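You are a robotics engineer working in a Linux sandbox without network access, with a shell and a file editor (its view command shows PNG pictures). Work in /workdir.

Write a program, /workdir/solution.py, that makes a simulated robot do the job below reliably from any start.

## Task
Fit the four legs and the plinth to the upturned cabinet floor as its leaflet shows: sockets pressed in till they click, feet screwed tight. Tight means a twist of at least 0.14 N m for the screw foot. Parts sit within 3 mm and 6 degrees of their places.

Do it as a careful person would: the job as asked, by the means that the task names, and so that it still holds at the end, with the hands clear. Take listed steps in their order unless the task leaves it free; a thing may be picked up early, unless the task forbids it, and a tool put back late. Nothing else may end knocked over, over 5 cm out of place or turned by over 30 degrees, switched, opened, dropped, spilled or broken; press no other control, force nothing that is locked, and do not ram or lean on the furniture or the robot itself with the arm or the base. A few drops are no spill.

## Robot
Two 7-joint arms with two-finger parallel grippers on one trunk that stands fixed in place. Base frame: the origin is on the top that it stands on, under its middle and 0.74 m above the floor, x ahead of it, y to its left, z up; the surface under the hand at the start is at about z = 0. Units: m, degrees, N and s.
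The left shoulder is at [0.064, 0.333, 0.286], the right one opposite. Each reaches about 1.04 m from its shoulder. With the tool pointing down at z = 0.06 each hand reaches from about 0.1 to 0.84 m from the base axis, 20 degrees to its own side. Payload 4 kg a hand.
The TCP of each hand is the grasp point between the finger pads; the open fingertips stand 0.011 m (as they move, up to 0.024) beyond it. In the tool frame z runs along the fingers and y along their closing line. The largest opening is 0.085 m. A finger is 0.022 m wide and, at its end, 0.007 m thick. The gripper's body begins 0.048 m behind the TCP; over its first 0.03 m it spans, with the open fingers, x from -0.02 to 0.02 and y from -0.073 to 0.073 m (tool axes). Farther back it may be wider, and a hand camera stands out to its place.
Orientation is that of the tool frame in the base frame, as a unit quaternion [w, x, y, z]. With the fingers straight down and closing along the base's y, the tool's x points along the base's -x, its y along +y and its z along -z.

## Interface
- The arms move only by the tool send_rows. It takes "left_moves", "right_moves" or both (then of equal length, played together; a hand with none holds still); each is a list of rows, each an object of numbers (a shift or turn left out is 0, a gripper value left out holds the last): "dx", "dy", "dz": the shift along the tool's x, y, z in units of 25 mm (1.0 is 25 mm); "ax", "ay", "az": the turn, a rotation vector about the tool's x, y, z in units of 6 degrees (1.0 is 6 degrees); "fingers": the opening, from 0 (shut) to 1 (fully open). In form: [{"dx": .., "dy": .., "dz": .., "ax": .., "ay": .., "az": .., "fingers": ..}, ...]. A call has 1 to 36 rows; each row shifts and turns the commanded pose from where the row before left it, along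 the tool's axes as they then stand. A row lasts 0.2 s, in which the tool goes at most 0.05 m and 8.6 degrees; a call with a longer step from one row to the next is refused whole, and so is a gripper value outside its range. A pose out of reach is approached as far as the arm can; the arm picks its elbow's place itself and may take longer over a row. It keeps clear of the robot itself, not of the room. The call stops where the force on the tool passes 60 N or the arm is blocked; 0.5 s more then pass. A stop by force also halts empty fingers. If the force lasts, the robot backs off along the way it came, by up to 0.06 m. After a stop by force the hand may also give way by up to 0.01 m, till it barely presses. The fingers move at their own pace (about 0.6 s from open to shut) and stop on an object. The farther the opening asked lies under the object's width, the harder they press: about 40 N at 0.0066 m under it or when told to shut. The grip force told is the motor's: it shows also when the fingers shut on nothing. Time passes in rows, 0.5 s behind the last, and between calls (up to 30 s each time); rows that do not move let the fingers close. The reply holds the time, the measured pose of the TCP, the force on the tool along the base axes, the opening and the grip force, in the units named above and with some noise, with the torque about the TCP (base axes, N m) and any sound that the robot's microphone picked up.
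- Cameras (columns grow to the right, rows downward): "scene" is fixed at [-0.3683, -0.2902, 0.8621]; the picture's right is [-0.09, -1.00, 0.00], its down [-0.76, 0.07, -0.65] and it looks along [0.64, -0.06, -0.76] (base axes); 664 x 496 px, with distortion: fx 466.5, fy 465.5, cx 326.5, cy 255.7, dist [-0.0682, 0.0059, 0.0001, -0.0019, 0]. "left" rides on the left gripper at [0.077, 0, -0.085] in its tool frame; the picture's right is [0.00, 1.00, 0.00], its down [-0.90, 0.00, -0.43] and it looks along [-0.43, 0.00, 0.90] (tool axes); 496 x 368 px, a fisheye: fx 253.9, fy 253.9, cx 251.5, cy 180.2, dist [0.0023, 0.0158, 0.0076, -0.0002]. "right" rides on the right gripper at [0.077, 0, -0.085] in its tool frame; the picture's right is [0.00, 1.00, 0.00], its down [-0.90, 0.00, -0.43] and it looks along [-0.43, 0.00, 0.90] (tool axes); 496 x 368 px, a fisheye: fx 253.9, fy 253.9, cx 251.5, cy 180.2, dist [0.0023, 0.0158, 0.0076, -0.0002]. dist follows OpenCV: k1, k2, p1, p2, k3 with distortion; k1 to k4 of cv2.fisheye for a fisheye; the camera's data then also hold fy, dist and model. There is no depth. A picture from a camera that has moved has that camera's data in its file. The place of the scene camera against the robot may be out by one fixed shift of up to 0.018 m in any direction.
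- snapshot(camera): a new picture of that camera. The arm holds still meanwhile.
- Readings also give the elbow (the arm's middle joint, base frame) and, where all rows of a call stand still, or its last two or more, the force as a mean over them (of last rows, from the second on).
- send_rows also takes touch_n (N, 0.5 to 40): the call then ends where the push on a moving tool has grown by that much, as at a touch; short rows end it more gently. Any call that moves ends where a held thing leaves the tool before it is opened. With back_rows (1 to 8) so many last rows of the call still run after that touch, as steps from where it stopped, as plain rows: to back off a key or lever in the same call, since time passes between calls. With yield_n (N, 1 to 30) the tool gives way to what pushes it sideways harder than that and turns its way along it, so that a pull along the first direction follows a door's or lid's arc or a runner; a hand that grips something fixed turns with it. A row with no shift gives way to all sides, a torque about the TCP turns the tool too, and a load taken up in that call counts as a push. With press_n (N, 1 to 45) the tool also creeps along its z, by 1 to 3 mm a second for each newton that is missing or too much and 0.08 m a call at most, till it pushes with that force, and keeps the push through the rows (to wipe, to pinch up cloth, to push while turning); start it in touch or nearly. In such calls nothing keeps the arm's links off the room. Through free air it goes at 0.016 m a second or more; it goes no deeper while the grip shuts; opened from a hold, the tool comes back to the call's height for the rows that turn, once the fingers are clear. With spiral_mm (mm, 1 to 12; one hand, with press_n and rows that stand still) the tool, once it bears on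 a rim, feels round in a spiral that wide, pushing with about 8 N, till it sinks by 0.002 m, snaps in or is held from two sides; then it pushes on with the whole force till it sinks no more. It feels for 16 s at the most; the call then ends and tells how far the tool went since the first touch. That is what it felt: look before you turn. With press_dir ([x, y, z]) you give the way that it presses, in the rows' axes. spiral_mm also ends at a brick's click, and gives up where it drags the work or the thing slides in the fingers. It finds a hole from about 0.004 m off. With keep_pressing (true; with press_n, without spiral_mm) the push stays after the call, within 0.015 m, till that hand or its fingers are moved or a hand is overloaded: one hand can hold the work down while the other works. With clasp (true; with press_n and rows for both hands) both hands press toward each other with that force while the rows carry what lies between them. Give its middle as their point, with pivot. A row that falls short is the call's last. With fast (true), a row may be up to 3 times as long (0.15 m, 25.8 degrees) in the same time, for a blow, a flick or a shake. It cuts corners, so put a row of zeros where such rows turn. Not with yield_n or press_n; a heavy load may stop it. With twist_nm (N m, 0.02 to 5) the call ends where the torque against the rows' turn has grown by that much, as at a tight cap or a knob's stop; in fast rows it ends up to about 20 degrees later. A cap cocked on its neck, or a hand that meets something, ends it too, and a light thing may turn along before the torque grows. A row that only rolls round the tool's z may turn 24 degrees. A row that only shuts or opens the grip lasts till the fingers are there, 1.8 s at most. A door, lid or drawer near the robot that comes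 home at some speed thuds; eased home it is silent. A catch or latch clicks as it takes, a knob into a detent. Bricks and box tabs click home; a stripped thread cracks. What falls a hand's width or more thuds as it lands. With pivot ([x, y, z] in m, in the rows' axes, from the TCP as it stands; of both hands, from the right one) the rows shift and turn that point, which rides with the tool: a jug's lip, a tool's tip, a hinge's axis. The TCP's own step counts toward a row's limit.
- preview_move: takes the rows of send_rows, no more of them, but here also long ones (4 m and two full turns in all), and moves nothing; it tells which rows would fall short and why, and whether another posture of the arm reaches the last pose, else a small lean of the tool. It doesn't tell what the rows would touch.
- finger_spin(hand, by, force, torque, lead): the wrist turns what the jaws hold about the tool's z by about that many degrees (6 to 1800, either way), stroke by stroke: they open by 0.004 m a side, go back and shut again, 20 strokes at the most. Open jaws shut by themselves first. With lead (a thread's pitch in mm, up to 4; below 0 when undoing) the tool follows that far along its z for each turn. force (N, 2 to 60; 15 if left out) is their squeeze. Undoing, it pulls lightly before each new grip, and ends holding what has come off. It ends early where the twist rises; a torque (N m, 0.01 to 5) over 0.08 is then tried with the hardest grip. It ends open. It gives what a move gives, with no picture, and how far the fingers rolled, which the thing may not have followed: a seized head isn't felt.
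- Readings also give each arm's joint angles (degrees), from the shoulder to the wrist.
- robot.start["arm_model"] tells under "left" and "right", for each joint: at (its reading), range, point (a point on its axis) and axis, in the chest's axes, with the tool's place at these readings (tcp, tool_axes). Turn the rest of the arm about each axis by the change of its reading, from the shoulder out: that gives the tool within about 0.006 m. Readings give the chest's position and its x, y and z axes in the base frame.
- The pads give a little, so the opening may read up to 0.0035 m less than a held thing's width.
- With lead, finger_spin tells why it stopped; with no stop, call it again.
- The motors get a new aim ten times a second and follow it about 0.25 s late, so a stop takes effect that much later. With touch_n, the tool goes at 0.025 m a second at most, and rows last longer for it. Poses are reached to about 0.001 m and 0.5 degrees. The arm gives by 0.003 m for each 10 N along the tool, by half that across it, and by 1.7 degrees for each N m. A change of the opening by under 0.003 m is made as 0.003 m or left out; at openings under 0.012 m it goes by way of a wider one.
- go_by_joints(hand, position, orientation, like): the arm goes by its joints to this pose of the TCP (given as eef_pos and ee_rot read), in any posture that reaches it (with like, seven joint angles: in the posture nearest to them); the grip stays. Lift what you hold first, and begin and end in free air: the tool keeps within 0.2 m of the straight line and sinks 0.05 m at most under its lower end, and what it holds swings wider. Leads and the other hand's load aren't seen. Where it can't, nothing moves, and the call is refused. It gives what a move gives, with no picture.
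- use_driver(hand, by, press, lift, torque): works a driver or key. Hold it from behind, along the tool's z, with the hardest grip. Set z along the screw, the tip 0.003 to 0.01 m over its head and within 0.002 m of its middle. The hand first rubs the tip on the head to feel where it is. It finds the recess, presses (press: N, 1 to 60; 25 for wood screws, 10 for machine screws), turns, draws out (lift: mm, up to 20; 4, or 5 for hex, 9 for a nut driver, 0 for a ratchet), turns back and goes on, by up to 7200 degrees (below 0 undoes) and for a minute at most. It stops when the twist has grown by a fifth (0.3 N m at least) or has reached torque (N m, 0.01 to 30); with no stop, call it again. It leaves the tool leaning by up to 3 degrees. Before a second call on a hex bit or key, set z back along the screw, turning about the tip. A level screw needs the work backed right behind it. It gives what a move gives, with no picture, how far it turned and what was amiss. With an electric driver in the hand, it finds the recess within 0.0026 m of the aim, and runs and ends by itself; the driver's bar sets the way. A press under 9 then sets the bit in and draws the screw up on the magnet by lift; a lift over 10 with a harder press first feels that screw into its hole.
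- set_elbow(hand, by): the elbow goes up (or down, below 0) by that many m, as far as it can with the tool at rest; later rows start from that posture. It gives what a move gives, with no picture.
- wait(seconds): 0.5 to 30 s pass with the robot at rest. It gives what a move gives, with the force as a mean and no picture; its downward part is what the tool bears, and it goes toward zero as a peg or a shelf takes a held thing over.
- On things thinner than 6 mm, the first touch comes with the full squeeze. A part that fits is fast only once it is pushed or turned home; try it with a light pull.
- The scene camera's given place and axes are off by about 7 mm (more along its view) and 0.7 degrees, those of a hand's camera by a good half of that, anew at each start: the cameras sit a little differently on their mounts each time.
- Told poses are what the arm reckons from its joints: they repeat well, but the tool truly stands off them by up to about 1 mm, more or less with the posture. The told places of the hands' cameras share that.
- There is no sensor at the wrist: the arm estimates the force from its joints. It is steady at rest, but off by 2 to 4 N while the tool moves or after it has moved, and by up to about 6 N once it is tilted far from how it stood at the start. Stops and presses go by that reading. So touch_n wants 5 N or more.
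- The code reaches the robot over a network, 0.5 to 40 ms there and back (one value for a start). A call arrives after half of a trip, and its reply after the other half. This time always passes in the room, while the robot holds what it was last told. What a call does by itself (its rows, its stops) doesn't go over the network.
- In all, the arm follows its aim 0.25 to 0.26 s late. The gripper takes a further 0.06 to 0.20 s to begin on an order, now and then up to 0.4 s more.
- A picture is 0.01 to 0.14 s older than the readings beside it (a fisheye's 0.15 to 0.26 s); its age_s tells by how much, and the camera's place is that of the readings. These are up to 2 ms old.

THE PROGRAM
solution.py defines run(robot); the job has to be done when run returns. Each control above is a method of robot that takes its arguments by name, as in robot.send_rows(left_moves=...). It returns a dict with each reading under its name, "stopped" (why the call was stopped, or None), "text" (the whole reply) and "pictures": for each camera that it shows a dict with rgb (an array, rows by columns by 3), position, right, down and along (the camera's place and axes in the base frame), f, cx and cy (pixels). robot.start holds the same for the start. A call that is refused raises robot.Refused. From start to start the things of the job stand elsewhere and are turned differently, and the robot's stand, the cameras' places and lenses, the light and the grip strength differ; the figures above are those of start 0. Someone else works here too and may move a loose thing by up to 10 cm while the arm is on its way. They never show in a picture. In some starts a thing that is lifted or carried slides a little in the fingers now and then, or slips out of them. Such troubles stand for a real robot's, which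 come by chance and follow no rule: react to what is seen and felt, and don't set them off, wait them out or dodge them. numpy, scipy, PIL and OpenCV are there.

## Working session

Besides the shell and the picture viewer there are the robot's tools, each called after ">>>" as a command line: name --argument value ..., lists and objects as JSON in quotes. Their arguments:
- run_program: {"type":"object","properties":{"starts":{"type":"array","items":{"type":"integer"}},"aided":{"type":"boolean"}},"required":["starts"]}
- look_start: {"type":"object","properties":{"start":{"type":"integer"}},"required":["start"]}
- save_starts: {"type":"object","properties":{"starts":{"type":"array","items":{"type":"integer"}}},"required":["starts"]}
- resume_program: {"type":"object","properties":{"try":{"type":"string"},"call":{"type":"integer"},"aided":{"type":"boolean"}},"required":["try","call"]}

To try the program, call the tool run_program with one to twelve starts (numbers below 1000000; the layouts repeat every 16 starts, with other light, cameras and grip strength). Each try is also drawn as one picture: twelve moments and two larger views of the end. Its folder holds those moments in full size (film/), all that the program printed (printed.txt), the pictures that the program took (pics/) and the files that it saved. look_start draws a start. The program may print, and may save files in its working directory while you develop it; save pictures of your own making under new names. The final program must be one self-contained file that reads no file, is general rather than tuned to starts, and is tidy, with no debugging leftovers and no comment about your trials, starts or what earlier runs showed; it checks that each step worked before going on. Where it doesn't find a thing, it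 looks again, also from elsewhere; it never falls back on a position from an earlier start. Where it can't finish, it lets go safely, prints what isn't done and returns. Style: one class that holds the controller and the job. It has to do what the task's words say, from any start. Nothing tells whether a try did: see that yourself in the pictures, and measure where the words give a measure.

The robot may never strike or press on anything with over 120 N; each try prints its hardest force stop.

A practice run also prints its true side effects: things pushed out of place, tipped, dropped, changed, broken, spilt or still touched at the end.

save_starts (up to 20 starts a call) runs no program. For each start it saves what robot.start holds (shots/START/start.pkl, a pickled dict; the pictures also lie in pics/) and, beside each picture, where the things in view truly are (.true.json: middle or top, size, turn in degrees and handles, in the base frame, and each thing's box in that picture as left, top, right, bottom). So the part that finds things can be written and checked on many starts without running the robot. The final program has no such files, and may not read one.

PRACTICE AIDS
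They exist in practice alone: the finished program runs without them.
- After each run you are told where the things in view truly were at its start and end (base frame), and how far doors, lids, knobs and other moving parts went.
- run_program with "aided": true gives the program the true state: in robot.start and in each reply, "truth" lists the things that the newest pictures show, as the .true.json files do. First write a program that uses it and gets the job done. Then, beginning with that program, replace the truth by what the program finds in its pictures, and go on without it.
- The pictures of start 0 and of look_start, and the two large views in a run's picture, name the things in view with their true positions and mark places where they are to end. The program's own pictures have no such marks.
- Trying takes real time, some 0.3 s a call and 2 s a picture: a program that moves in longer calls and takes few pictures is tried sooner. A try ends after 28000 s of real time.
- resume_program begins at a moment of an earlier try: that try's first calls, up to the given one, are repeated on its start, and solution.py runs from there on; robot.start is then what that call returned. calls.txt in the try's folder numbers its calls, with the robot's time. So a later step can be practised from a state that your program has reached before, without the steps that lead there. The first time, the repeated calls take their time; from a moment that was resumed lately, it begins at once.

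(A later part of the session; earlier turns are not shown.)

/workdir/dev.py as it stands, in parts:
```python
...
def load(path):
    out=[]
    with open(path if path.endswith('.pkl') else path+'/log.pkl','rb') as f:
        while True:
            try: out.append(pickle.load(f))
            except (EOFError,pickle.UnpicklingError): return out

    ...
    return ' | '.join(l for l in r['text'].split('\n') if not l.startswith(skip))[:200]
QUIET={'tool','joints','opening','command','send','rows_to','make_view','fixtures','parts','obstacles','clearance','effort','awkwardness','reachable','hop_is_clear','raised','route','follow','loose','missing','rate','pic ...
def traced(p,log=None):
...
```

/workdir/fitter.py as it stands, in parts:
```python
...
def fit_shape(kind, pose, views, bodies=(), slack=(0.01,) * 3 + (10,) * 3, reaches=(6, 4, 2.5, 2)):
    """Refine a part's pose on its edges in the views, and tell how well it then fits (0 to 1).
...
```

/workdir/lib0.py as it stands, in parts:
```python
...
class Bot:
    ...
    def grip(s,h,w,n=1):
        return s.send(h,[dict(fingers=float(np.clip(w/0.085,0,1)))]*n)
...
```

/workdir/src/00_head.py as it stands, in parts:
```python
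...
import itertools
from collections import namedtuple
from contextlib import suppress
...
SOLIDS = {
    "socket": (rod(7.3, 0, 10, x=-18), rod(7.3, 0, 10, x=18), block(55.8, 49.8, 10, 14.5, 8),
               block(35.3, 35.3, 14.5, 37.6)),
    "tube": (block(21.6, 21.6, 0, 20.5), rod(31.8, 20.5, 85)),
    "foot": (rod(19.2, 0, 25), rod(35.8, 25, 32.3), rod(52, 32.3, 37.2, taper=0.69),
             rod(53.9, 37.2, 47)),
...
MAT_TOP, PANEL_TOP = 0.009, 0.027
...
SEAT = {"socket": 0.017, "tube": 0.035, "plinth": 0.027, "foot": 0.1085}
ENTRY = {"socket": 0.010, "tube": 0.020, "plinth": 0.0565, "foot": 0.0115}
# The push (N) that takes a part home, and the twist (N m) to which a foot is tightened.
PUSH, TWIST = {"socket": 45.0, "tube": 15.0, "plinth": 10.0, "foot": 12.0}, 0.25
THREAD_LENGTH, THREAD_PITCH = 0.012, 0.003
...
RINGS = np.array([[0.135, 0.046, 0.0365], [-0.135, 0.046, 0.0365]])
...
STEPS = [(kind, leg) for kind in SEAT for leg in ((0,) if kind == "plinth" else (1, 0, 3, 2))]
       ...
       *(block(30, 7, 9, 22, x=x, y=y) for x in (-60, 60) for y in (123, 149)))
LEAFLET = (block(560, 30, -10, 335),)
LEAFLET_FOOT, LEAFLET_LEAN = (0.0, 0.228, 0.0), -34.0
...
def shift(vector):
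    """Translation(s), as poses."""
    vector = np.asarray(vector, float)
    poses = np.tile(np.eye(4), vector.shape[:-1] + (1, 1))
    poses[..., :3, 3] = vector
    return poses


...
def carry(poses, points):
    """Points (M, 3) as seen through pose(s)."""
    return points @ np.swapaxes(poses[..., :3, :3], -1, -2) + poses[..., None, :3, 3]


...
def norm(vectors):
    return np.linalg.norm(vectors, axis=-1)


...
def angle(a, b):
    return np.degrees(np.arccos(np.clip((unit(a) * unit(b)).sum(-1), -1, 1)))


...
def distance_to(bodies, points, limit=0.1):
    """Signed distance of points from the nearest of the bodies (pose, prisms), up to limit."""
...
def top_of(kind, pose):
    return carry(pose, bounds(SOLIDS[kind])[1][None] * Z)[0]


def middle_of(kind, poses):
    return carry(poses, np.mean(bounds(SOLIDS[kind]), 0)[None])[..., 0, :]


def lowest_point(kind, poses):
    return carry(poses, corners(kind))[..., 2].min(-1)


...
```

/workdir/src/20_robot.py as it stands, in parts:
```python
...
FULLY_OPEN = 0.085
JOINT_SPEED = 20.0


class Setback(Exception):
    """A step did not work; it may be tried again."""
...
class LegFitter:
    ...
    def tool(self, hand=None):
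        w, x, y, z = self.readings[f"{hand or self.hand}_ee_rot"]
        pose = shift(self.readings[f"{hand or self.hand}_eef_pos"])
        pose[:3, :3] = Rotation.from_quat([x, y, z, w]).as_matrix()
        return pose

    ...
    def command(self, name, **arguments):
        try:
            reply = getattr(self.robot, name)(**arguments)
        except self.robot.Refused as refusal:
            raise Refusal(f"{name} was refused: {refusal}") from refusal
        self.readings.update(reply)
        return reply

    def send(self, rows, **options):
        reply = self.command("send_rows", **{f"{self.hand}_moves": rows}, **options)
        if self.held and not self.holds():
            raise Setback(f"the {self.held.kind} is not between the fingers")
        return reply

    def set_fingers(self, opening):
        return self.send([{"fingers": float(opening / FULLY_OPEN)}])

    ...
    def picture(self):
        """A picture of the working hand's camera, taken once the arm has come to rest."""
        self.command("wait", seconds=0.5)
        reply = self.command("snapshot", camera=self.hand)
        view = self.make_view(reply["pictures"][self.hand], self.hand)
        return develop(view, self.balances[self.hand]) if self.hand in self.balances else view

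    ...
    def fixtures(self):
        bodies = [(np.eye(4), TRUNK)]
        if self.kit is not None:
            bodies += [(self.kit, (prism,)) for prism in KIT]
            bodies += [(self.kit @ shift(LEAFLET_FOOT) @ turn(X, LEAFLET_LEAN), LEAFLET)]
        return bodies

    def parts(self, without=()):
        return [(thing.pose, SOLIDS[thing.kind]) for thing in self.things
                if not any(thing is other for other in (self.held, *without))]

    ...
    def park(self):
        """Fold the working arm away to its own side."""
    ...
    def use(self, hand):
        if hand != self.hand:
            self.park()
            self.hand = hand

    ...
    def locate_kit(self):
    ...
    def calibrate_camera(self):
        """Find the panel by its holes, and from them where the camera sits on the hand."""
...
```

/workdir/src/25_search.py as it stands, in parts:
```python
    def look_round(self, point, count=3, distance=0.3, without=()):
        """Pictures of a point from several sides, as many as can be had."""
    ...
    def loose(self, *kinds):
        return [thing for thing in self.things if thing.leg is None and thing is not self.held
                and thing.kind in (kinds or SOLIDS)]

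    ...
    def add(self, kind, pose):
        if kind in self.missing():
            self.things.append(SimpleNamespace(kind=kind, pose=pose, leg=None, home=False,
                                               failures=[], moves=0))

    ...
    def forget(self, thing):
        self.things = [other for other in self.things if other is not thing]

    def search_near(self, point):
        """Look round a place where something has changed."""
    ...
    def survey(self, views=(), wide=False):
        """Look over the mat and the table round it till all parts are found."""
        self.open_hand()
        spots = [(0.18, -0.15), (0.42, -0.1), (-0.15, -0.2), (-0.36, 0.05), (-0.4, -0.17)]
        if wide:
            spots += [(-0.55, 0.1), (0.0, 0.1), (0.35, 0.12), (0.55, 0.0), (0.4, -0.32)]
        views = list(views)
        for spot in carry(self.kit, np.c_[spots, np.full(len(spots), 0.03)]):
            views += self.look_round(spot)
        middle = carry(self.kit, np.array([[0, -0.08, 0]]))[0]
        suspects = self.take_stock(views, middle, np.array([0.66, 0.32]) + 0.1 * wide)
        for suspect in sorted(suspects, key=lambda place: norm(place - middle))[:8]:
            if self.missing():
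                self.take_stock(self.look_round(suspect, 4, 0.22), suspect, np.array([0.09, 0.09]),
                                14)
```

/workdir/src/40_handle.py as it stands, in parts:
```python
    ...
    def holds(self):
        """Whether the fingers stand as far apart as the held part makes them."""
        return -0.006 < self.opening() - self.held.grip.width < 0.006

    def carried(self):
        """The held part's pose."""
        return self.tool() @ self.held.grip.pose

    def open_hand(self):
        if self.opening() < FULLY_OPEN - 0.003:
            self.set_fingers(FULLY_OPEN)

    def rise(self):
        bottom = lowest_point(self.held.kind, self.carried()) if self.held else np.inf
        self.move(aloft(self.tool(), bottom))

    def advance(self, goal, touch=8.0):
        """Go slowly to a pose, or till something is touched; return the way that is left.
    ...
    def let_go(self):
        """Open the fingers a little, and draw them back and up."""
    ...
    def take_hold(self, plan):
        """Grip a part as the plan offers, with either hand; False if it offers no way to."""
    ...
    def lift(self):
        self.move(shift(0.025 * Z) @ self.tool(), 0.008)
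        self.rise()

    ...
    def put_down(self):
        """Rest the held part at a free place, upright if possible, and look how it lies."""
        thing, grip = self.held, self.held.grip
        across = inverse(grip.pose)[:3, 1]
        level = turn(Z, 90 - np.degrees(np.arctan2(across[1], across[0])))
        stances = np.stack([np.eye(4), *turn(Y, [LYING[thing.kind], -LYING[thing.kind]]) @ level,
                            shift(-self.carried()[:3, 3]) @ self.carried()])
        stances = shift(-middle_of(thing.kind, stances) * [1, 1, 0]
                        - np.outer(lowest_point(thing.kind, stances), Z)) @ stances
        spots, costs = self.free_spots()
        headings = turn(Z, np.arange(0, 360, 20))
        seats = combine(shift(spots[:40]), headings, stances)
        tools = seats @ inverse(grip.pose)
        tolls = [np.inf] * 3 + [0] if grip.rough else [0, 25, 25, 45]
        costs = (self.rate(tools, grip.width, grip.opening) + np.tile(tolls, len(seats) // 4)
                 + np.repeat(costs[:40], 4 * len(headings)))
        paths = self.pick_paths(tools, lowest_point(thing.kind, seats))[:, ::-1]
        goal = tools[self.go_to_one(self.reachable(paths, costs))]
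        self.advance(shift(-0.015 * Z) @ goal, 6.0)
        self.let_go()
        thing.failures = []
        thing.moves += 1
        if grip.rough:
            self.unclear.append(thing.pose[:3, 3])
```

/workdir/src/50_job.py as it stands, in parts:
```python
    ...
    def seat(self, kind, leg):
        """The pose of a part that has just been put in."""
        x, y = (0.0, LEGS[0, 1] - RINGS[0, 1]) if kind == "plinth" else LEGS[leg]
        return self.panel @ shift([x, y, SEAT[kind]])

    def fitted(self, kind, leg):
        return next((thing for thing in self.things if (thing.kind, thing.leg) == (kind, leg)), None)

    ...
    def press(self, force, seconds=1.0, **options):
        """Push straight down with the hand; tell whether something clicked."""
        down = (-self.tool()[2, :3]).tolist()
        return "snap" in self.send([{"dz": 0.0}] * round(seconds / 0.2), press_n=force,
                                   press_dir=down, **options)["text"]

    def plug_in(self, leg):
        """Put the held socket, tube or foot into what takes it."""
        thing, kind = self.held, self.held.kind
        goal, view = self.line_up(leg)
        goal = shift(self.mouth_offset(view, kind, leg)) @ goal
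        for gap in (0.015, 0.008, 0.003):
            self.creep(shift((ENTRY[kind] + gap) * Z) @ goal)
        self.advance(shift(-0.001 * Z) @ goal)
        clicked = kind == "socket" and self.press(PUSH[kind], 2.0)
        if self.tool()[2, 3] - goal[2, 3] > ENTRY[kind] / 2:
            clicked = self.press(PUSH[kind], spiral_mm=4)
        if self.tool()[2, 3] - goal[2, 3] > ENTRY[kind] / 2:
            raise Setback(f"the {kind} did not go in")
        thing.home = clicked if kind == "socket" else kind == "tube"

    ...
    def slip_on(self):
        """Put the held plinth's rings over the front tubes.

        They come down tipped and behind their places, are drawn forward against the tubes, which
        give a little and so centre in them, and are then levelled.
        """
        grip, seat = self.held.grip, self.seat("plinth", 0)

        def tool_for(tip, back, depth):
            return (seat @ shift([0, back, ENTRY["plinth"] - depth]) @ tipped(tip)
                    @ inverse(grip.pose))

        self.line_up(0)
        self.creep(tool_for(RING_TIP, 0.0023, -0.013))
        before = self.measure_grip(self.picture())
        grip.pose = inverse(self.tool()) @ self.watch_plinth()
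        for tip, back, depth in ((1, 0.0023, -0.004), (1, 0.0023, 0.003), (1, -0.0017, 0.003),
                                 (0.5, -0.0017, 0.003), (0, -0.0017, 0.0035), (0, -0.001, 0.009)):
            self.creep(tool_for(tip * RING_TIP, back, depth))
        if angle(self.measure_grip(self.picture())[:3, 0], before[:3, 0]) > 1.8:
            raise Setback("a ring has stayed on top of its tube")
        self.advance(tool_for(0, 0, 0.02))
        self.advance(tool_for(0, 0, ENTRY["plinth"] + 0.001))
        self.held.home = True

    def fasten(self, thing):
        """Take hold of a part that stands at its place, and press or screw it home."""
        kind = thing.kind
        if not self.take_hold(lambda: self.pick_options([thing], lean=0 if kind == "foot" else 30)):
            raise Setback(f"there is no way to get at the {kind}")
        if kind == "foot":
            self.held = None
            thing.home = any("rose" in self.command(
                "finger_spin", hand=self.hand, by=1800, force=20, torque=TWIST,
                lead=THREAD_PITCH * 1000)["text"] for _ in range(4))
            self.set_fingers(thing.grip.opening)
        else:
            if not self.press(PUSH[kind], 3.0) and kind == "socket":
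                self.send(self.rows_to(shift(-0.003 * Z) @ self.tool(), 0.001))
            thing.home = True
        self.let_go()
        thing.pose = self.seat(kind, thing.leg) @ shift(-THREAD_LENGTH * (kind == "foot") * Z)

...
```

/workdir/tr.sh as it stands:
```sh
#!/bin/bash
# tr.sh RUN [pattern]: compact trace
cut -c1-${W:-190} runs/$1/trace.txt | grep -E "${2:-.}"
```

>>> resume_program --try "014_start1" --call 295 --aided true

```text
start 1: the program crashed; ended at 467 s after 0 calls; force stops 0; side effects: none; picture: runs/015_start1/film.png
truly, at the start (base frame, m): leg tube middle [0.263, -0.057, 0.052], turned 134.0 degrees; leg tube middle [0.667, -0.732, 0.052], turned -86.0 degrees; leg tube middle [0.116, 0.057, 0.043], turned -11.0 degrees; leg tube middle [0.702, -0.646, 0.052], turned -45.0 degrees; plinth board middle [0.535, -0.229, 0.047], turned -45.0 degrees; leg socket middle [0.072, -0.124, 0.032], turned 128.0 degrees; leg socket middle [0.516, -0.706, 0.019], turned 66.0 degrees; leg socket middle [0.195, 0.011, 0.028], turned -143.0 degrees; leg socket middle [0.582, -0.772, 0.019], turned -37.0 degrees; screw foot middle [0.045, -0.214, 0.024], turned -98.0 degrees; screw foot middle [0.587, -0.523, 0.035], turned -45.0 degrees; screw foot middle [0.175, -0.354, 0.024], turned -44.0 degrees; screw foot middle [0.648, -0.585, 0.035], turned -45.0 degrees; cabinet floor panel middle [0.417, -0.347, 0.018], turned -45.0 degrees; leg leaflet middle [0.643, -0.121, 0.133], turned -45.0 degrees; leg kit board middle [0.449, -0.315, 0.018], turned -45.0 degrees
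truly, at the end (base frame, m): leg tube middle [0.29, -0.282, 0.078], turned 135.0 degrees; leg tube middle [0.563, -0.392, 0.078], turned -45.0 degrees; leg tube middle [0.482, -0.473, 0.078], turned -45.0 degrees; leg tube middle [0.372, -0.201, 0.078], turned -45.0 degrees; plinth board middle [0.535, -0.228, 0.047], turned -45.0 degrees; leg socket middle [0.563, -0.392, 0.036], turned 135.0 degrees; leg socket middle [0.482, -0.474, 0.036], turned 135.0 degrees; leg socket middle [0.29, -0.282, 0.036], turned 135.0 degrees; leg socket middle [0.372, -0.201, 0.036], turned -45.0 degrees; screw foot middle [0.045, -0.214, 0.024], turned -98.0 degrees; screw foot middle [0.587, -0.523, 0.035], turned -45.0 degrees; screw foot middle [0.175, -0.354, 0.024], turned -44.0 degrees; screw foot middle [0.648, -0.585, 0.035], turned -45.0 degrees; leg kit board middle [0.449, -0.315, 0.018], turned -45.0 degrees; cabinet floor panel middle [0.418, -0.346, 0.018], turned -45.0 degrees; leg leaflet middle [0.643, -0.121, 0.133], turned -45.0 degrees
Traceback (most recent call last):
  File "solution.py", line 7, in run
    def run(robot): dev.job_run(robot,steps=[('plinth',0)],state=f'/workdir/runs/014_start{K}/state_{N}.pkl')
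                    ~~~~~~~~~~~^^^^^^^^^^^^^^^^^^^^^^^^^^^^^^^^^^^^^^^^^^^^^^^^^^^^^^^^^^^^^^^^^^^^^^^^^^^^^^
  File "/workdir/dev.py", line 163, in job_run
    else: f.run()
          ~~~~~^^
  File "/workdir/fitter.py", line 1867, in run
    self.fit(kind, leg)
    ~~~~~~~~^^^^^^^^^^^
  File "/workdir/dev.py", line 106, in w
    if name=='fit': pickle.dump({k:v for k,v in vars(s).items() if k!='robot'},open(f'state_{p.n}.pkl','wb'))
                    ~~~~~~~~~~~^^^^^^^^^^^^^^^^^^^^^^^^^^^^^^^^^^^^^^^^^^^^^^^^^^^^^^^^^^^^^^^^^^^^^^^^^^^^^^
AttributeError: Can't get local object 'job_run.<locals>.<lambda>'
```

```bash
cd /workdir && sed -i "s/for k,v in vars(s).items() if k!='robot'}/for k,v in vars(s).items() if k not in('robot','prepare')}/" dev.py
```

```text
(no output)
```

>>> resume_program --try "014_start1" --call 295 --aided true

```text
start 1: the program ran to its end; ended at 545 s after 52 calls; force stops 0; side effects: none; picture: runs/016_start1/film.png
truly, at the start (base frame, m): leg tube middle [0.263, -0.057, 0.052], turned 134.0 degrees; leg tube middle [0.667, -0.732, 0.052], turned -86.0 degrees; leg tube middle [0.116, 0.057, 0.043], turned -11.0 degrees; leg tube middle [0.702, -0.646, 0.052], turned -45.0 degrees; plinth board middle [0.535, -0.229, 0.047], turned -45.0 degrees; leg socket middle [0.072, -0.124, 0.032], turned 128.0 degrees; leg socket middle [0.516, -0.706, 0.019], turned 66.0 degrees; leg socket middle [0.195, 0.011, 0.028], turned -143.0 degrees; leg socket middle [0.582, -0.772, 0.019], turned -37.0 degrees; screw foot middle [0.045, -0.214, 0.024], turned -98.0 degrees; screw foot middle [0.587, -0.523, 0.035], turned -45.0 degrees; screw foot middle [0.175, -0.354, 0.024], turned -44.0 degrees; screw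 foot middle [0.648, -0.585, 0.035], turned -45.0 degrees; cabinet floor panel middle [0.417, -0.347, 0.018], turned -45.0 degrees; leg leaflet middle [0.643, -0.121, 0.133], turned -45.0 degrees; leg kit board middle [0.449, -0.315, 0.018], turned -45.0 degrees
truly, at the end (base frame, m): leg tube middle [0.29, -0.283, 0.078], turned 135.0 degrees; leg tube middle [0.563, -0.392, 0.078], turned -45.0 degrees; leg tube middle [0.482, -0.473, 0.078], turned -45.0 degrees; leg tube middle [0.372, -0.201, 0.078], turned -45.0 degrees; plinth board middle [0.375, -0.389, 0.065], turned -45.0 degrees; leg socket middle [0.563, -0.392, 0.036], turned 135.0 degrees; leg socket middle [0.482, -0.474, 0.036], turned 135.0 degrees; leg socket middle [0.29, -0.282, 0.036], turned 135.0 degrees; leg socket middle [0.372, -0.201, 0.036], turned -45.0 degrees; screw foot middle [0.045, -0.214, 0.024], turned -98.0 degrees; screw foot middle [0.587, -0.523, 0.035], turned -45.0 degrees; screw foot middle [0.175, -0.354, 0.024], turned -44.0 degrees; screw foot middle [0.648, -0.585, 0.035], turned -45.0 degrees; cabinet floor panel middle [0.418, -0.346, 0.018], turned -45.0 degrees; leg kit board middle [0.449, -0.315, 0.018], turned -45.0 degrees
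```

```bash
cd /workdir; ./tr.sh 016_start1 | head -60
```

```text
    0 #0    fit plinth 0 
  470 #2     grasp plinth<[513.5, -248.9, 8.7] tilt0.1 yaw-44.7> grip(lean -0 h68 o38) right
  472 #4      confirm ->  q[0.67] err[ 0.8 -0.1 -1.5] tilt 0.3/0 yaw 0.2
  477 #7      advance 10 -> 0.000583 F[-0.9, 2.7, 2.2] M[-0.37, 0.01, 0.13] w37.6 z76.7 
  481 #10      shortened [[0.4902, 17.6678, 0.0643, 109.5096, 15.0866, 67.9677, 127.3968]] [[<[0.0, 0.0, 0.0] tilt0.0 yaw0.0>,[[0,0,2,2..]]],[<[0.0, 0.0, 0.0] tilt0.0 yaw0.0>,[[0.3213,0.4799
  481 #10     shortened [[4.9127, 17.8958, -0.3417, 94.8125, 7.0238, 74.5735, 127.9471],[0.4902, 17.6678, 0.0643, 109.5096, 15.0866, 67.9677, 127.3968]] [[<[0.0, 0.0, 0.0] tilt0.0 yaw0.0>,[[
  481 #10    shortened [[9.6, 27.4, -0.4, 95.1, 0.1, 57.1, 125.3],[4.9127, 17.8958, -0.3417, 94.8125, 7.0238, 74.5735, 127.9471],[0.4902, 17.6678, 0.0643, 109.5096, 15.0866, 67.9677, 127.396
  486 #15    measure_grip q[0.8] moved [-0.1 -0.1 -3.3] rot [-0.2  2.8 -0.6] err[0.6 1.1 2.4] tilt 20.2/21 yaw -0.1
  488 #18    measure_grip q[0.91] moved [-0.  0. -1.] rot [-0.1 -0.5  0. ] err[1.1 1.6 2.9] tilt 19.9/21 yaw -0.2
  488 #18       shortened [[46.7095, 67.1965, -0.032, 29.7517, -32.0277, 56.1337, 45.0386]] [[<[0.0, 0.0, 0.0] tilt0.0 yaw0.0>,[[0,0,2,2..]]],[<[0.0, 0.0, 0.0] tilt0.0 yaw0.0>,[[0.3851,-0.36
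  488 #18      shortened [[20.7644, 36.7418, 17.06, 28.5465, -16.9857, 100.4891, -28.841],[46.7095, 67.1965, -0.032, 29.7517, -32.0277, 56.1337, 45.0386]] [[<[0.0, 0.0, 0.0] tilt0.0 yaw0.0>,
  488 #18     shortened [[2.6, -1.5, 32.1, 105.6, 0.9, 75.9, -90.8],[20.7644, 36.7418, 17.06, 28.5465, -16.9857, 100.4891, -28.841],[46.7095, 67.1965, -0.032, 29.7517, -32.0277, 56.1337, 45.
  498 #22       shortened [[38.5971, 66.9426, -29.977, 37.9269, -0.3564, 48.1172, 156.3446]] [[<[0.0, 0.0, 0.0] tilt0.0 yaw0.0>,[[0,0,2,2..]]],[<[0.0, 0.0, 0.0] tilt0.0 yaw0.0>,[[0.3851,-0.3
  498 #22      shortened [[39.9121, 67.2297, 16.9878, 18.6778, -36.2098, 27.4767, 18.742],[38.5971, 66.9426, -29.977, 37.9269, -0.3564, 48.1172, 156.3446]] [[<[0.0, 0.0, 0.0] tilt0.0 yaw0.0>
  498 #22     shortened [[46.8, 67.3, 0.3, 29.4, -32.1, 56.4, 44.7],[39.9121, 67.2297, 16.9878, 18.6778, -36.2098, 27.4767, 18.742],[38.5971, 66.9426, -29.977, 37.9269, -0.3564, 48.1172, 156
  510 #26       shortened [[51.7515, 41.808, -0.0044, 69.986, -21.607, 67.2762, 136.5168]] [[<[0.0, 0.0, 0.0] tilt0.0 yaw0.0>,[[0,0,2,2..]]],[<[0.0, 0.0, 0.0] tilt0.0 yaw0.0>,[[0.3851,-0.368
  510 #26      shortened [[45.9448, 50.3755, 8.6212, 56.2466, -23.1767, 73.5066, 148.7599],[51.7515, 41.808, -0.0044, 69.986, -21.607, 67.2762, 136.5168]] [[<[0.0, 0.0, 0.0] tilt0.0 yaw0.0>,
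  510 #26     shortened [[38.6, 67.1, -30.1, 37.5, 0.0, 48.4, 156.2],[45.9448, 50.3755, 8.6212, 56.2466, -23.1767, 73.5066, 148.7599],[51.7515, 41.808, -0.0044, 69.986, -21.607, 67.2762, 136
  515 #30       shortened [[41.5141, 55.3831, 0.0029, 58.5085, -41.8593, 74.0678, 73.3686]] [[<[0.0, 0.0, 0.0] tilt0.0 yaw0.0>,[[0,0,2,2..]]],[<[0.0, 0.0, 0.0] tilt0.0 yaw0.0>,[[0.3851,-0.36
  515 #30      shortened [[47.0414, 47.9421, 12.8399, 68.3066, -36.961, 83.7218, 152.7844],[41.5141, 55.3831, 0.0029, 58.5085, -41.8593, 74.0678, 73.3686]] [[<[0.0, 0.0, 0.0] tilt0.0 yaw0.0>
  515 #30     shortened [[52.3, 41.8, 1.1, 69.9, -22.3, 67.6, 137.0],[47.0414, 47.9421, 12.8399, 68.3066, -36.961, 83.7218, 152.7844],[41.5141, 55.3831, 0.0029, 58.5085, -41.8593, 74.0678, 7
  522 #34       shortened [[-30.1267, -0.6603, 0.1225, 104.8651, -0.0008, 75.7894, 75.252]] [[<[0.0, 0.0, 0.0] tilt0.0 yaw0.0>,[[0,0,2,2..]]],[<[0.0, 0.0, 0.0] tilt0.0 yaw0.0>,[[0.3851,-0.36
  522 #34      shortened [[5.5373, 24.9318, -0.6461, 63.3688, -19.5252, 94.2892, 66.9933],[-30.1267, -0.6603, 0.1225, 104.8651, -0.0008, 75.7894, 75.252]] [[<[0.0, 0.0, 0.0] tilt0.0 yaw0.0>,
  522 #34     shortened [[40.5, 55.7, -2.4, 58.1, -39.9, 73.7, 72.5],[5.5373, 24.9318, -0.6461, 63.3688, -19.5252, 94.2892, 66.9933],[-30.1267, -0.6603, 0.1225, 104.8651, -0.0008, 75.7894, 7
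  527 #36    watch_plinth q [0.7  0.61 0.61] rings vs own [[1.2, -0.2, 3.6], [1.6, -3.5, -9.0]]  err[-0.4 -0.7 -0.6] tilt 20.8/20 yaw 0.3
  534 #44    measure_grip q[0.81] moved [ 0.   0.7 -2.3] rot [-0.8  2.2 -0.2] err[0.5 0.4 1.1] tilt 2.5/1 yaw 0.5
  536 #45    advance -> 0.0005813 F[-1.2, 0.8, -0.6] M[-0.02, -0.19, 0.04] w12.0 z131.0 
  538 #46    advance -> 0.001487 F[-3.3, 0.8, 3.3] M[-0.47, -0.56, 0.08] w12.0 z94.7 
  542 #51    inspect ->  q[0.55] err[ 0.7 -0.2 -1.2] tilt 0.7/0 yaw 0.7 off[0.8 0.6 0.1]
  544 #52   END wall 212 cpu 3
```

```bash
cd /workdir && sed -i "s/QUIET={'tool',/QUIET={'shortened','tool',/" dev.py; W=260 ./tr.sh 014_start2 "finger_spin|fit foot" | head -12; python3 - <<'EOF'
import dev
L=dev.load('runs/014_start2')
for i,(n,k,r) in enumerate(L):
    if n=='finger_spin' and 'rose' in r['text']:
        print(i,[k for k in r if not k.startswith(('left','right'))]); print('\n'.join(l for l in r['text'].split('\n') if not l.startswith('left'))); break
for i,(n,k,r) in enumerate(L):
    if n=='finger_spin': print(i,r['clock'],r['right_ft_torque'],r['right_wrist_force'],r['stopped'])
EOF
```

```text
  513 #313  fit foot 1 
  618 #345    finger_spin fingers rolled: 1000.0 | strokes: 6 z148.6
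  670 #346    finger_spin fingers rolled: 425.0 | strokes: 5 | stopped: the twist at the wrist rose to the torque asked for z145.6
  674 #351  fit foot 0 
  782 #383    finger_spin fingers rolled: 920.0 | strokes: 6 z151.0
  834 #384    finger_spin fingers rolled: 502.0 | strokes: 5 | stopped: the twist at the wrist rose to the torque asked for z149.0
  838 #389  fit foot 3 
  950 #423    finger_spin fingers rolled: 860.0 | strokes: 6 z152.0
 1015 #424    finger_spin fingers rolled: 579.0 | strokes: 6 | stopped: the twist at the wrist rose to the torque asked for z148.3
 1019 #429  fit foot 2 
 1126 #462    finger_spin fingers rolled: 970.0 | strokes: 6 z150.6
 1178 #463    finger_spin fingers rolled: 476.0 | strokes: 5 | stopped: the twist at the wrist rose to the torque asked for z148.3
346 ['stopped', 'text', 'clock', 'chest position', 'chest axes', 'fingers rolled', 'strokes', 'truth', 'pictures']
clock: 669.6
right_eef_pos: [0.2897, -0.2824, 0.1456]
right_ee_rot: [0.005, 0.999, 0.049, 0.004]
right_wrist_force: [0.5, 1.4, -0.5]
right_mean force: [0.41, 1.37, -0.56]
right_ft_torque: [-0.2, -0.13, 0.13]
right_width: 0.066
right_gripper_force: 0.1
right_joint angles: [6.8, 5.8, -5.8, 136.8, 2.1, 37.1, -8.7]
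right_elbow: [0.1019, -0.3301, 0.704]
chest position: [0.0001, 0.0001, 0.2856]
chest axes: [[1.0, 0.0, 0.0], [0.0, 1.0, 0.0], [0.0, 0.0, 1.0]]
fingers rolled: 425.0
strokes: 5
stopped: the twist at the wrist rose to the torque asked for
345 618.5 [-0.14, -0.06, 0.11] [0.5, 1.6, -0.1] None
346 669.6 [-0.2, -0.13, 0.13] [0.5, 1.4, -0.5] the twist at the wrist rose to the torque asked for
383 781.5 [-0.03, -0.2, 0.01] [-0.7, 0.8, -0.4] None
384 834.0 [-0.23, -0.25, 0.14] [0.1, 1.2, 0.5] the twist at the wrist rose to the torque asked for
423 950.5 [-0.18, -0.03, 0.13] [0.0, 2.3, -0.3] None
424 1014.6 [-0.06, -0.28, 0.02] [-0.8, 0.6, -0.3] the twist at the wrist rose to the torque asked for
462 1125.9 [0.01, -0.29, 0.05] [-1.1, 0.7, -0.3] None
463 1177.6 [-0.02, 0.01, 0.26] [0.4, 0.9, -1.8] the twist at the wrist rose to the torque asked for
```

```bash
cd /workdir && cat > solution.py <<'EOF'
def run(robot):
    skip=('clock','left','right_j','right_el','chest','right_eef','right_ee_','right_mean','right_w','right_g')
    def go(**k):
        r=robot.finger_spin(hand='right',force=20,**k)
        f=[t for t in r.get('truth',[]) if t['name']=='screw foot' and t['centre'][2]>0.1]
        print(k,' | '.join(l for l in r['text'].split('\n') if not l.startswith(skip)),[(t['centre'],t['yaw']) for t in f],flush=True)
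    go(by=1800,torque=0.14,lead=3)
    for t in (0.14,0.2,0.25,0.35,0.5,0.7,1.0,1.5):
        go(by=120,torque=t)
EOF
```

```text
(no output)
```

>>> resume_program --try "014_start2" --call 345 --aided true

```text
start 2: the program ran to its end; ended at 766 s after 9 calls; force stops 0; side effects: none; picture: runs/017_start2/film.png
truly, at the start (base frame, m): leg tube middle [0.167, -0.021, 0.052], turned -32.0 degrees; leg tube middle [0.687, -0.711, 0.052], turned 138.0 degrees; leg tube middle [0.22, -0.118, 0.052], turned 118.0 degrees; leg tube middle [0.578, -0.808, 0.043], turned -34.0 degrees; plinth board middle [0.535, -0.228, 0.047], turned -45.0 degrees; leg socket middle [0.262, -0.034, 0.028], turned 71.0 degrees; leg socket middle [0.433, -0.602, 0.019], turned -173.0 degrees; leg socket middle [0.021, -0.21, 0.019], turned 26.0 degrees; leg socket middle [0.556, -0.709, 0.019], turned 7.0 degrees; screw foot middle [0.141, -0.267, 0.024], turned -6.0 degrees; screw foot middle [0.587, -0.523, 0.035], turned -45.0 degrees; screw foot middle [0.285, -0.15, 0.027], turned -163.0 degrees; screw foot middle [0.684, -0.61, 0.033], turned 13.0 degrees; cabinet floor panel middle [0.417, -0.346, 0.018], turned -45.0 degrees; leg kit board middle [0.449, -0.315, 0.018], turned -45.0 degrees; leg leaflet middle [0.643, -0.121, 0.133], turned -45.0 degrees
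truly, at the end (base frame, m): leg tube middle [0.48, -0.474, 0.078], turned -45.0 degrees; leg tube middle [0.562, -0.393, 0.078], turned 134.0 degrees; leg tube middle [0.29, -0.282, 0.078], turned 43.0 degrees; leg tube middle [0.372, -0.201, 0.078], turned -46.0 degrees; plinth board middle [0.374, -0.39, 0.065], turned -45.0 degrees; leg socket middle [0.29, -0.282, 0.036], turned 135.0 degrees; leg socket middle [0.48, -0.474, 0.036], turned 135.0 degrees; leg socket middle [0.562, -0.393, 0.036], turned 135.0 degrees; leg socket middle [0.372, -0.201, 0.036], turned 135.0 degrees; screw foot middle [0.141, -0.267, 0.024], turned -6.0 degrees; screw foot middle [0.29, -0.281, 0.12], turned 10.0 degrees; screw foot middle [0.285, -0.15, 0.027], turned -162.0 degrees; screw foot middle [0.685, -0.61, 0.033], turned 13.0 degrees; cabinet floor panel middle [0.417, -0.346, 0.018], turned -45.0 degrees; leg kit board middle [0.449, -0.315, 0.018], turned -45.0 degrees; leg leaflet middle [0.643, -0.121, 0.133], turned -45.0 degrees
{'by': 1800, 'torque': 0.14, 'lead': 3} right_ft_torque: [-0.01, -0.26, 0.25] | fingers rolled: 424.0 | strokes: 5 | stopped: the twist at the wrist rose to the torque asked for [([0.29, -0.283, 0.12], 17.0)]
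{'by': 120, 'torque': 0.14} right_ft_torque: [-0.11, -0.09, 0.04] | fingers rolled: 2.0 | strokes: 2 | stopped: the twist at the wrist rose to the torque asked for [([0.29, -0.283, 0.12], 11.0)]
{'by': 120, 'torque': 0.2} right_ft_torque: [-0.25, -0.14, 0.0] | fingers rolled: 2.0 | strokes: 2 | stopped: the twist at the wrist rose to the torque asked for [([0.29, -0.283, 0.12], 11.0)]
{'by': 120, 'torque': 0.25} right_ft_torque: [0.13, 0.02, 0.07] | fingers rolled: 2.0 | strokes: 2 | stopped: the twist at the wrist rose to the torque asked for [([0.289, -0.283, 0.12], 11.0)]
{'by': 120, 'torque': 0.35} right_ft_torque: [-0.08, -0.22, 0.08] | fingers rolled: 2.0 | strokes: 2 | stopped: the twist at the wrist rose to the torque asked for [([0.289, -0.282, 0.12], 11.0)]
{'by': 120, 'torque': 0.5} right_ft_torque: [0.21, -0.27, 0.22] | fingers rolled: 2.0 | strokes: 2 | stopped: the twist at the wrist rose to the torque asked for [([0.289, -0.282, 0.12], 11.0)]
{'by': 120, 'torque': 0.7} right_ft_torque: [-0.07, -0.14, -0.12] | fingers rolled: 2.0 | strokes: 2 | stopped: the twist at the wrist rose to the torque asked for [([0.29, -0.282, 0.12], 11.0)]
{'by': 120, 'torque': 1.0} right_ft_torque: [0.16, -0.17, 0.12] | fingers rolled: 2.0 | strokes: 2 | stopped: the twist at the wrist rose to the torque asked for [([0.29, -0.281, 0.12], 11.0)]
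{'by': 120, 'torque': 1.5} right_ft_torque: [-0.06, -0.35, 0.25] | fingers rolled: 28.0 | strokes: 2 | stopped: the twist at the wrist rose to the torque asked for [([0.29, -0.281, 0.12], 10.0)]
```

```bash
cd /workdir && cat solution.py | head -5 && ls runs | tail -4; cat see.py rp.py | head -70; ls shots | tr '\n' ' '
```

```text
def run(robot):
    skip=('clock','left','right_j','right_el','chest','right_eef','right_ee_','right_mean','right_w','right_g')
    def go(**k):
        r=robot.finger_spin(hand='right',force=20,**k)
        f=[t for t in r.get('truth',[]) if t['name']=='screw foot' and t['centre'][2]>0.1]
014_start7
015_start1
016_start1
017_start2
"""see.py RUN CALL...: replay a run and draw the pictures of those snapshot calls with the model after the next fits."""
from ds import *
import sys,os
from cam0 import mont
run='runs/'+sys.argv[1]; want=[int(a) for a in sys.argv[2:] if a.isdigit()]; zoom='z' in sys.argv[2:]
calls=dev.load(run)
sts=sorted(int(s.split('_')[-1][:-4]) for s in glob.glob(run+'/state_*.pkl'))
ims=[]
for n in want:
    st=pickle.load(open(run+f'/state_{max([s for s in sts if s<=n] or sts[:1])}.pkl','rb'))
    f=LegFitter.__new__(LegFitter); vars(f).update(st)
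    for nm,k,r in calls[:n+1]:
        if not isinstance(r,str): f.readings.update(r)
    nm,k,r=calls[n]; assert nm=='snapshot',nm; f.hand=k['camera']
    v=develop(f.make_view(r['pictures'][f.hand],f.hand),f.balances[f.hand])
    fits=[]
    if os.path.exists(run+'/fits.pkl'): fits=[(k,P) for c,k,P,q in dev.load(run+'/fits.pkl') if c==n]
    im=draw(v,fits,.6)
    if zoom: im=im[250:1000,350:1150]
    cv2.putText(im,str(n),(10,50),0,1.6,(255,0,0),3); ims.append(im)
mont('v/a.png',ims,min(len(ims),3 if zoom else 2),.65 if zoom else .55)
"""at(run,n): controller state near call n, and views of snapshot calls."""
from ds import *
_c={}
def at(run,n):
    run='runs/'+run
    if run not in _c: _c.clear(); _c[run]=dev.load(run)
    calls=_c[run]
    sts=sorted(int(s.split('_')[-1][:-4]) for s in glob.glob(run+'/state_*.pkl'))
    st=pickle.load(open(run+f'/state_{max([s for s in sts if s<=n] or sts[:1])}.pkl','rb'))
    r=R(); r.start=calls[0][2]; f=LegFitter(r); vars(f).update(st); f.truth=None
    for nm,k,r in calls[:n+1]:
        if not isinstance(r,str): f.readings.update(r); f.truth=r.get('truth',f.truth)
    return f,calls
def view(run,n):
    f,calls=at(run,n); nm,k,r=calls[n]; assert nm=='snapshot',nm; f.hand=k['camera']
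    v=develop(f.make_view(r['pictures'][f.hand],f.hand),f.balances[f.hand]); v.call=n
    return f,v
def views(run,a,b):
    _,calls=at(run,0)
    return [view(run,n)[1] for n in range(a,b+1) if calls[n][0]=='snapshot']
0 1 10 11 12 13 14 15 2 3 4 5 6 7 8 9 
```

```bash
cd /workdir && grep -h -B2 "left the tool\|not between" runs/01[2-4]_start*/trace.txt | cut -c1-170 | head -30; grep -h -o "heard: [a-z ,]*" runs/01[2-4]_start*/trace.txt | sort | uniq -c; python3 - <<'EOF'
import dev
for run in ('014_start1','014_start7'):
    for i,(n,k,r) in enumerate(dev.load('runs/'+run)):
        if not isinstance(r,str) and 'heard' in r: print(run,i,n,repr(r['heard']),end='; ')
EOF
```

```text
  207 #125      advance 10 -> 0.0002579 F[1.1, -3.4, 4.2] M[0.46, 0.36, 0.2] w53.1 z52.3 
  208 #126      set_fingers 0 ->  F[0.8, -3.1, 4.0] M[0.39, 0.3, 0.15] w35.8 z52.5 
  210 #127     send_rows stopped in row 4 (right hand): the held thing left the tool; the commanded pose is now the measured one z78.2
  210 #127    !! pick a move was stopped: stopped in row 4 (right hand): the held thing left the tool; the commanded pose is now the measured one q []
--
  222 #133      advance 10 -> 0.0005865 F[-0.5, 0.9, 0.9] M[-0.26, -0.04, 0.04] w53.3 z56.1 
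  223 #134      set_fingers 0 ->  F[0.2, -0.7, 0.6] M[0.0, 0.05, 0.01] w36.0 z56.4 
  226 #136     send_rows stopped in row 3 (right hand): the held thing left the tool; the commanded pose is now the measured one z154.7
  226 #136    !! pick a move was stopped: stopped in row 3 (right hand): the held thing left the tool; the commanded pose is now the measured one q []
--
  446 #265      advance 10 -> 0.0008801 F[-1.4, 0.0, 2.3] M[-0.18, -0.13, 0.1] w72.0 z49.0 
  447 #266      set_fingers 0 ->  F[-1.4, -0.2, 2.3] M[-0.18, -0.14, 0.1] w52.7 z49.1 
  450 #268     send_rows stopped in row 3 (right hand): the held thing left the tool; the commanded pose is now the measured one z160.1
  450 #268    !! pick a move was stopped: stopped in row 3 (right hand): the held thing left the tool; the commanded pose is now the measured one q []
--
  525 #320      set_fingers 0 ->  F[0.8, 0.5, 1.7] M[-0.04, 0.23, -0.19] w31.7 z70.3 
  528 #322    put_down 
  532 #324     advance 6 -> 0.0757 F[-1.9, -0.6, 1.5] M[0.13, -0.11, 0.07] w0.0 z130.2 the held thing left the tool; the commanded p
--
  425 #263    confirm ->  q[0.9] err[ 0.1  1.1 -0.7] tilt 0.5/0 yaw -34.2
  430 #266    advance 10 -> 0.0005684 F[-0.4, 1.1, -2.1] M[0.01, -0.11, -0.04] w50.5 z78.3 
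  436 #270   go_by_joints heard: thud | stopped (right hand): the held thing left the tool; the commanded pose is now the measured one z185.8
      1 heard: pop 
     43 heard: snap 
      1 heard: thud 
014_start1 110 send_rows 'snap'; 014_start1 134 send_rows 'snap'; 014_start1 158 send_rows 'snap'; 014_start1 192 send_rows 'snap'; 014_start1 326 send_rows 'pop'; 014_start7 107 send_rows 'snap'; 014_start7 132 send_rows 'snap'; 014_start7 156 send_rows 'snap'; 014_start7 185 send_rows 'snap'; 014_start7 270 go_by_joints 'thud'; 
```

```bash
cd /workdir && cp -r src src_ctx5_a && python3 - <<'EOF'
import re
def sub(path,old,new,count=1):
    s=open(path).read(); assert s.count(old)>=1,(path,old); open(path,'w').write(s.replace(old,new,count))
sub('src/00_head.py','"foot": 12.0}, 0.25','"foot": 12.0}, 0.3')
sub('src/00_head.py','LEAFLET = (block','PLINTH_REST = (0.0, 0.136, MAT_TOP)\nLEAFLET = (block')
sub('src/00_head.py','from collections import namedtuple','from collections import Counter, namedtuple')
sub('src/20_robot.py','''        self.readings.update(reply)
        return reply
''','''        self.readings.update(reply)
        if "pop" in reply.get("heard", ""):
            for thing in self.things:
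                if thing.kind == "socket" and norm((thing.pose - self.tool())[:2, 3]) < 0.16:
                    thing.home = False
            raise Setback("a socket has popped out")
        return reply
''')
s=open('src/50_job.py').read()
a=s.index('    def fasten(self, thing):'); 
s=s[:a]+'''    def stack(self, leg):
        """The parts that stand on each other at a leg's place, from the lowest up."""
        things = (self.fitted(kind, leg) for kind in ("socket", "tube", "foot"))
        return [thing for thing in things if thing]

    def unseat(self, thing):
        """Count a fitted part, and what stands on it, as loose again, and plan to look there."""
        self.unclear.append(middle_of(thing.kind, thing.pose))
        for other in self.stack(thing.leg) if thing.kind != "plinth" else [thing]:
            if SEAT[other.kind] >= SEAT[thing.kind]:
                other.leg, other.home = None, False

    def fasten(self, thing):
        """Press or screw home a part that stands at its place; a socket by what stands in it."""
        kind = thing.kind
        handle = self.stack(thing.leg)[-1] if kind == "socket" else thing
        try:
            if not self.take_hold(partial(self.pick_options, [handle],
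                                          lean=0 if kind == "foot" else 30)):
                raise Setback(f"there is no way to get at the {kind}")
        except Setback:
            self.unseat(thing)
            raise
        self.held = None
        if kind == "foot":
            thing.home = any("rose" in (self.command(
                "finger_spin", hand=self.hand, by=1800, force=20, torque=TWIST,
                lead=THREAD_PITCH * 1000)["stopped"] or "") for _ in range(4))
        else:
            self.press(PUSH[kind], 3.0)
            thing.home = True
        self.set_fingers(handle.grip.opening)
        self.let_go()
        thing.pose = self.seat(kind, thing.leg) @ shift(-THREAD_LENGTH * (kind == "foot") * Z)

    def sits(self, thing, views):
        """Whether the pictures show a part at its place."""
        pose, quality = fit_shape(thing.kind, thing.pose, views,
                                  self.fixtures() + self.parts([thing]), (0.003,) * 3 + (3,) * 3)
        off = middle_of(thing.kind, pose) - middle_of(thing.kind, thing.pose)
        return (quality > GOOD_FIT - 0.1 and norm(off[:2]) < 0.004 and abs(off[2]) < 0.002
                and angle(pose[:3, 2], Z) < 4)

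    def inspect(self, thing, views):
        """Check that a part sits where it was put, in doubt with more pictures."""
        if not self.sits(thing, views):
            self.open_hand()
            spots = (carry(thing.pose, RINGS) if thing.kind == "plinth"
                     else [middle_of(thing.kind, thing.pose)])
            if not self.sits(thing, [view for spot in spots
                                     for view in self.look_round(spot, 3, 0.22, without=[thing])]):
                self.unseat(thing)
                raise Setback(f"the {thing.kind} does not sit as it should")

    # ---- the job

    def clear_up(self):
        """Look where things have changed; parts that stand at their places stay there."""
        while self.unclear:
            self.use("right")
            self.search_near(self.unclear.pop())
        for kind, leg in STEPS:
            below = {"tube": "socket", "plinth": "tube", "foot": "tube"}.get(kind)
            for thing in self.loose(kind):
                off = middle_of(kind, thing.pose) - middle_of(kind, self.seat(kind, leg))
                if (norm(off[:2]) < 0.005 and off[2] < 0.85 * ENTRY[kind]
                        and angle(thing.pose[:3, 2], Z) < 10 and not self.fitted(kind, leg)
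                        and (below is None or self.fitted(below, leg))):
                    thing.leg = leg

    def fetch(self, kind, leg):
        """Lift a part so that it can be fitted, or else move it or another to a better place."""
        if not self.loose(kind):
            self.use("right")
            self.survey(wide=True)
        wanted = self.loose(kind)
        if not wanted:
            raise Setback(f"no {kind} is to be found")
        if self.take_hold(partial(self.pick_options, wanted, self.seat(kind, leg))):
            return self.lift()
        movable = [thing for thing in wanted if thing.moves < 4]
        blockers = [other for other in self.loose("socket", "tube", "foot")
                    if other.kind != kind and other.moves < 2 and distance_to(
                        [(thing.pose, SOLIDS[kind]) for thing in wanted],
                        middle_of(other.kind, other.pose)) < 0.09]
        plans = [partial(self.pick_options, movable),
                 *(partial(self.pick_options, [other]) for other in blockers),
                 *(partial(self.rough_options, thing) for thing in movable + blockers)]
        if not any(map(self.take_hold, plans)):
            self.unclear += [middle_of(kind, thing.pose) for thing in wanted]
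            raise Setback(f"there is no way to take hold of a {kind}")
        self.lift()
        self.put_down()

    def recover(self):
        """Get back to free air after a setback, and take note of a part that has been lost."""
        for _ in range(3):
            if self.held and not self.holds():
                self.unclear.append(middle_of(self.held.kind, self.carried()))
                self.forget(self.held)
                self.held = None
            with suppress(Setback):
                return self.rise()

    def fit(self, kind, leg):
        """Do what comes next for one step of the leaflet."""
        if self.held and (self.held.kind != kind or self.held.grip.rough or self.fitted(kind, leg)):
            self.put_down()
        if not self.held:
            self.clear_up()
        thing = self.fitted(kind, leg) or self.held
        if thing is None:
            return self.fetch(kind, leg)
        if thing is not self.held:
            self.fasten(thing)
        else:
            home = self.slip_on() if kind == "plinth" else self.plug_in(leg)
            thing.leg, thing.home, thing.failures = leg, home, []
            self.let_go()
            thing.pose = self.seat(kind, leg)
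        self.inspect(thing, [self.picture()])

    def undone(self):
        return [step for step in STEPS if not getattr(self.fitted(*step), "home", False)]

    def review(self):
        """Look over the finished work: a foot's height vouches for the whole leg under it."""
        self.open_hand()
        views = [view for front, back in ((0, 2), (1, 3)) for view in self.look_round(
            (top_of("foot", self.fitted("foot", front).pose)
             + top_of("foot", self.fitted("foot", back).pose)) / 2 - 0.04 * Z)]
        for thing in self.things:
            if thing.kind in ("plinth", "foot"):
                self.inspect(thing, views)

    def work(self):
        """Go through the steps in their order, trying again after setbacks."""
        setbacks = Counter()
        while True:
            step = next(iter(self.undone()), None)
            try:
                if step is None:
                    return self.review()
                if self.held and self.held.tries > 2:
                    self.put_down()
                self.fit(*step)
            except Setback as setback:
                self.recover()
                setbacks[step] += 1
                if setbacks[step] == MOST_SETBACKS:
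                    raise
                if self.held:
                    self.held.tries += 1
                print(f"Trying again, as {setback}")

    def prepare(self):
        self.locate_kit()
        self.hand = "right"
        self.use("left")
        self.calibrate_camera()
        self.use("right")
        self.survey(self.calibrate_camera())

    def withdraw(self):
        """Let go of whatever is held, safely, and take the hand away from the work."""
        with suppress(Setback):
            if self.held:
                self.put_down()
        with suppress(Setback):
            if self.held:
                self.advance(shift(-lowest_point(self.held.kind, self.carried()) * Z) @ self.tool())
                self.let_go()
        with suppress(Setback):
            self.park()

    def run(self):
        try:
            self.prepare()
            self.work()
        except Setback as setback:
            print(f"Giving up, as {setback}")
        finally:
            self.withdraw()
        for kind, count in Counter(kind for kind, _ in self.undone()).items():
            print(f"Not done: {count} x {kind}")
'''
s=s.replace('''        thing, kind = self.held, self.held.kind
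        goal, view''','''        kind = self.held.kind
        goal, view''').replace('''        thing.home = clicked if kind == "socket" else kind == "tube"''','''        return clicked if kind == "socket" else kind == "tube"''')
s=s.replace('"""Put the held socket, tube or foot into what takes it."""','"""Put the held socket, tube or foot into what takes it; tell whether it is home."""')
s=s.replace('''        self.advance(tool_for(0, 0, ENTRY["plinth"] + 0.001))
        self.held.home = True
''','''        return self.advance(tool_for(0, 0, ENTRY["plinth"] + 0.001)) < 0.004
''').replace('"""Put the held plinth\'s rings over the front tubes.','"""Put the held plinth\'s rings over the front tubes; tell whether it is home.')
s=s.replace('''        return "snap" in self.send([{"dz": 0.0}] * round(seconds / 0.2), press_n=force,
                                   press_dir=down, **options)["text"]''','''        return "snap" in self.send([{"dz": 0.0}] * round(seconds / 0.2), press_n=force,
                                   press_dir=down, **options).get("heard", "")''')
open('src/50_job.py','w').write(s)
sub('src/25_search.py','failures=[], moves=0))','failures=[], moves=0, tries=0))')
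sub('src/20_robot.py','JOINT_SPEED = 20.0\n','JOINT_SPEED = 20.0\nMOST_SETBACKS = 10\n')
sub('src/25_search.py','''        views = list(views)
        for spot''','''            spots = spots + self.random.uniform(-0.06, 0.06, (len(spots), 2))
        views = list(views)
        for spot''')
sub('src/40_handle.py','''        thing.failures = []
        thing.moves += 1''','''        thing.failures, thing.tries = [], 0
        thing.moves += 1''')
EOF
grep -n "heard" runs/014_start1/trace.txt | head -3
```

```text
12:  192 #110   press 45 2 -> heard: snap F[-3.9, -4.5, 43.3] M[-0.09, 0.02, -0.15] w36.4 z57.8 
21:  230 #134   press 45 2 -> heard: snap F[-14.8, 3.2, 43.6] M[-0.11, 0.5, -0.09] w36.0 z57.1 
30:  268 #158   press 45 2 -> heard: snap F[-10.9, -3.4, 43.3] M[-0.06, -0.06, 0.02] w36.0 z57.0 
```

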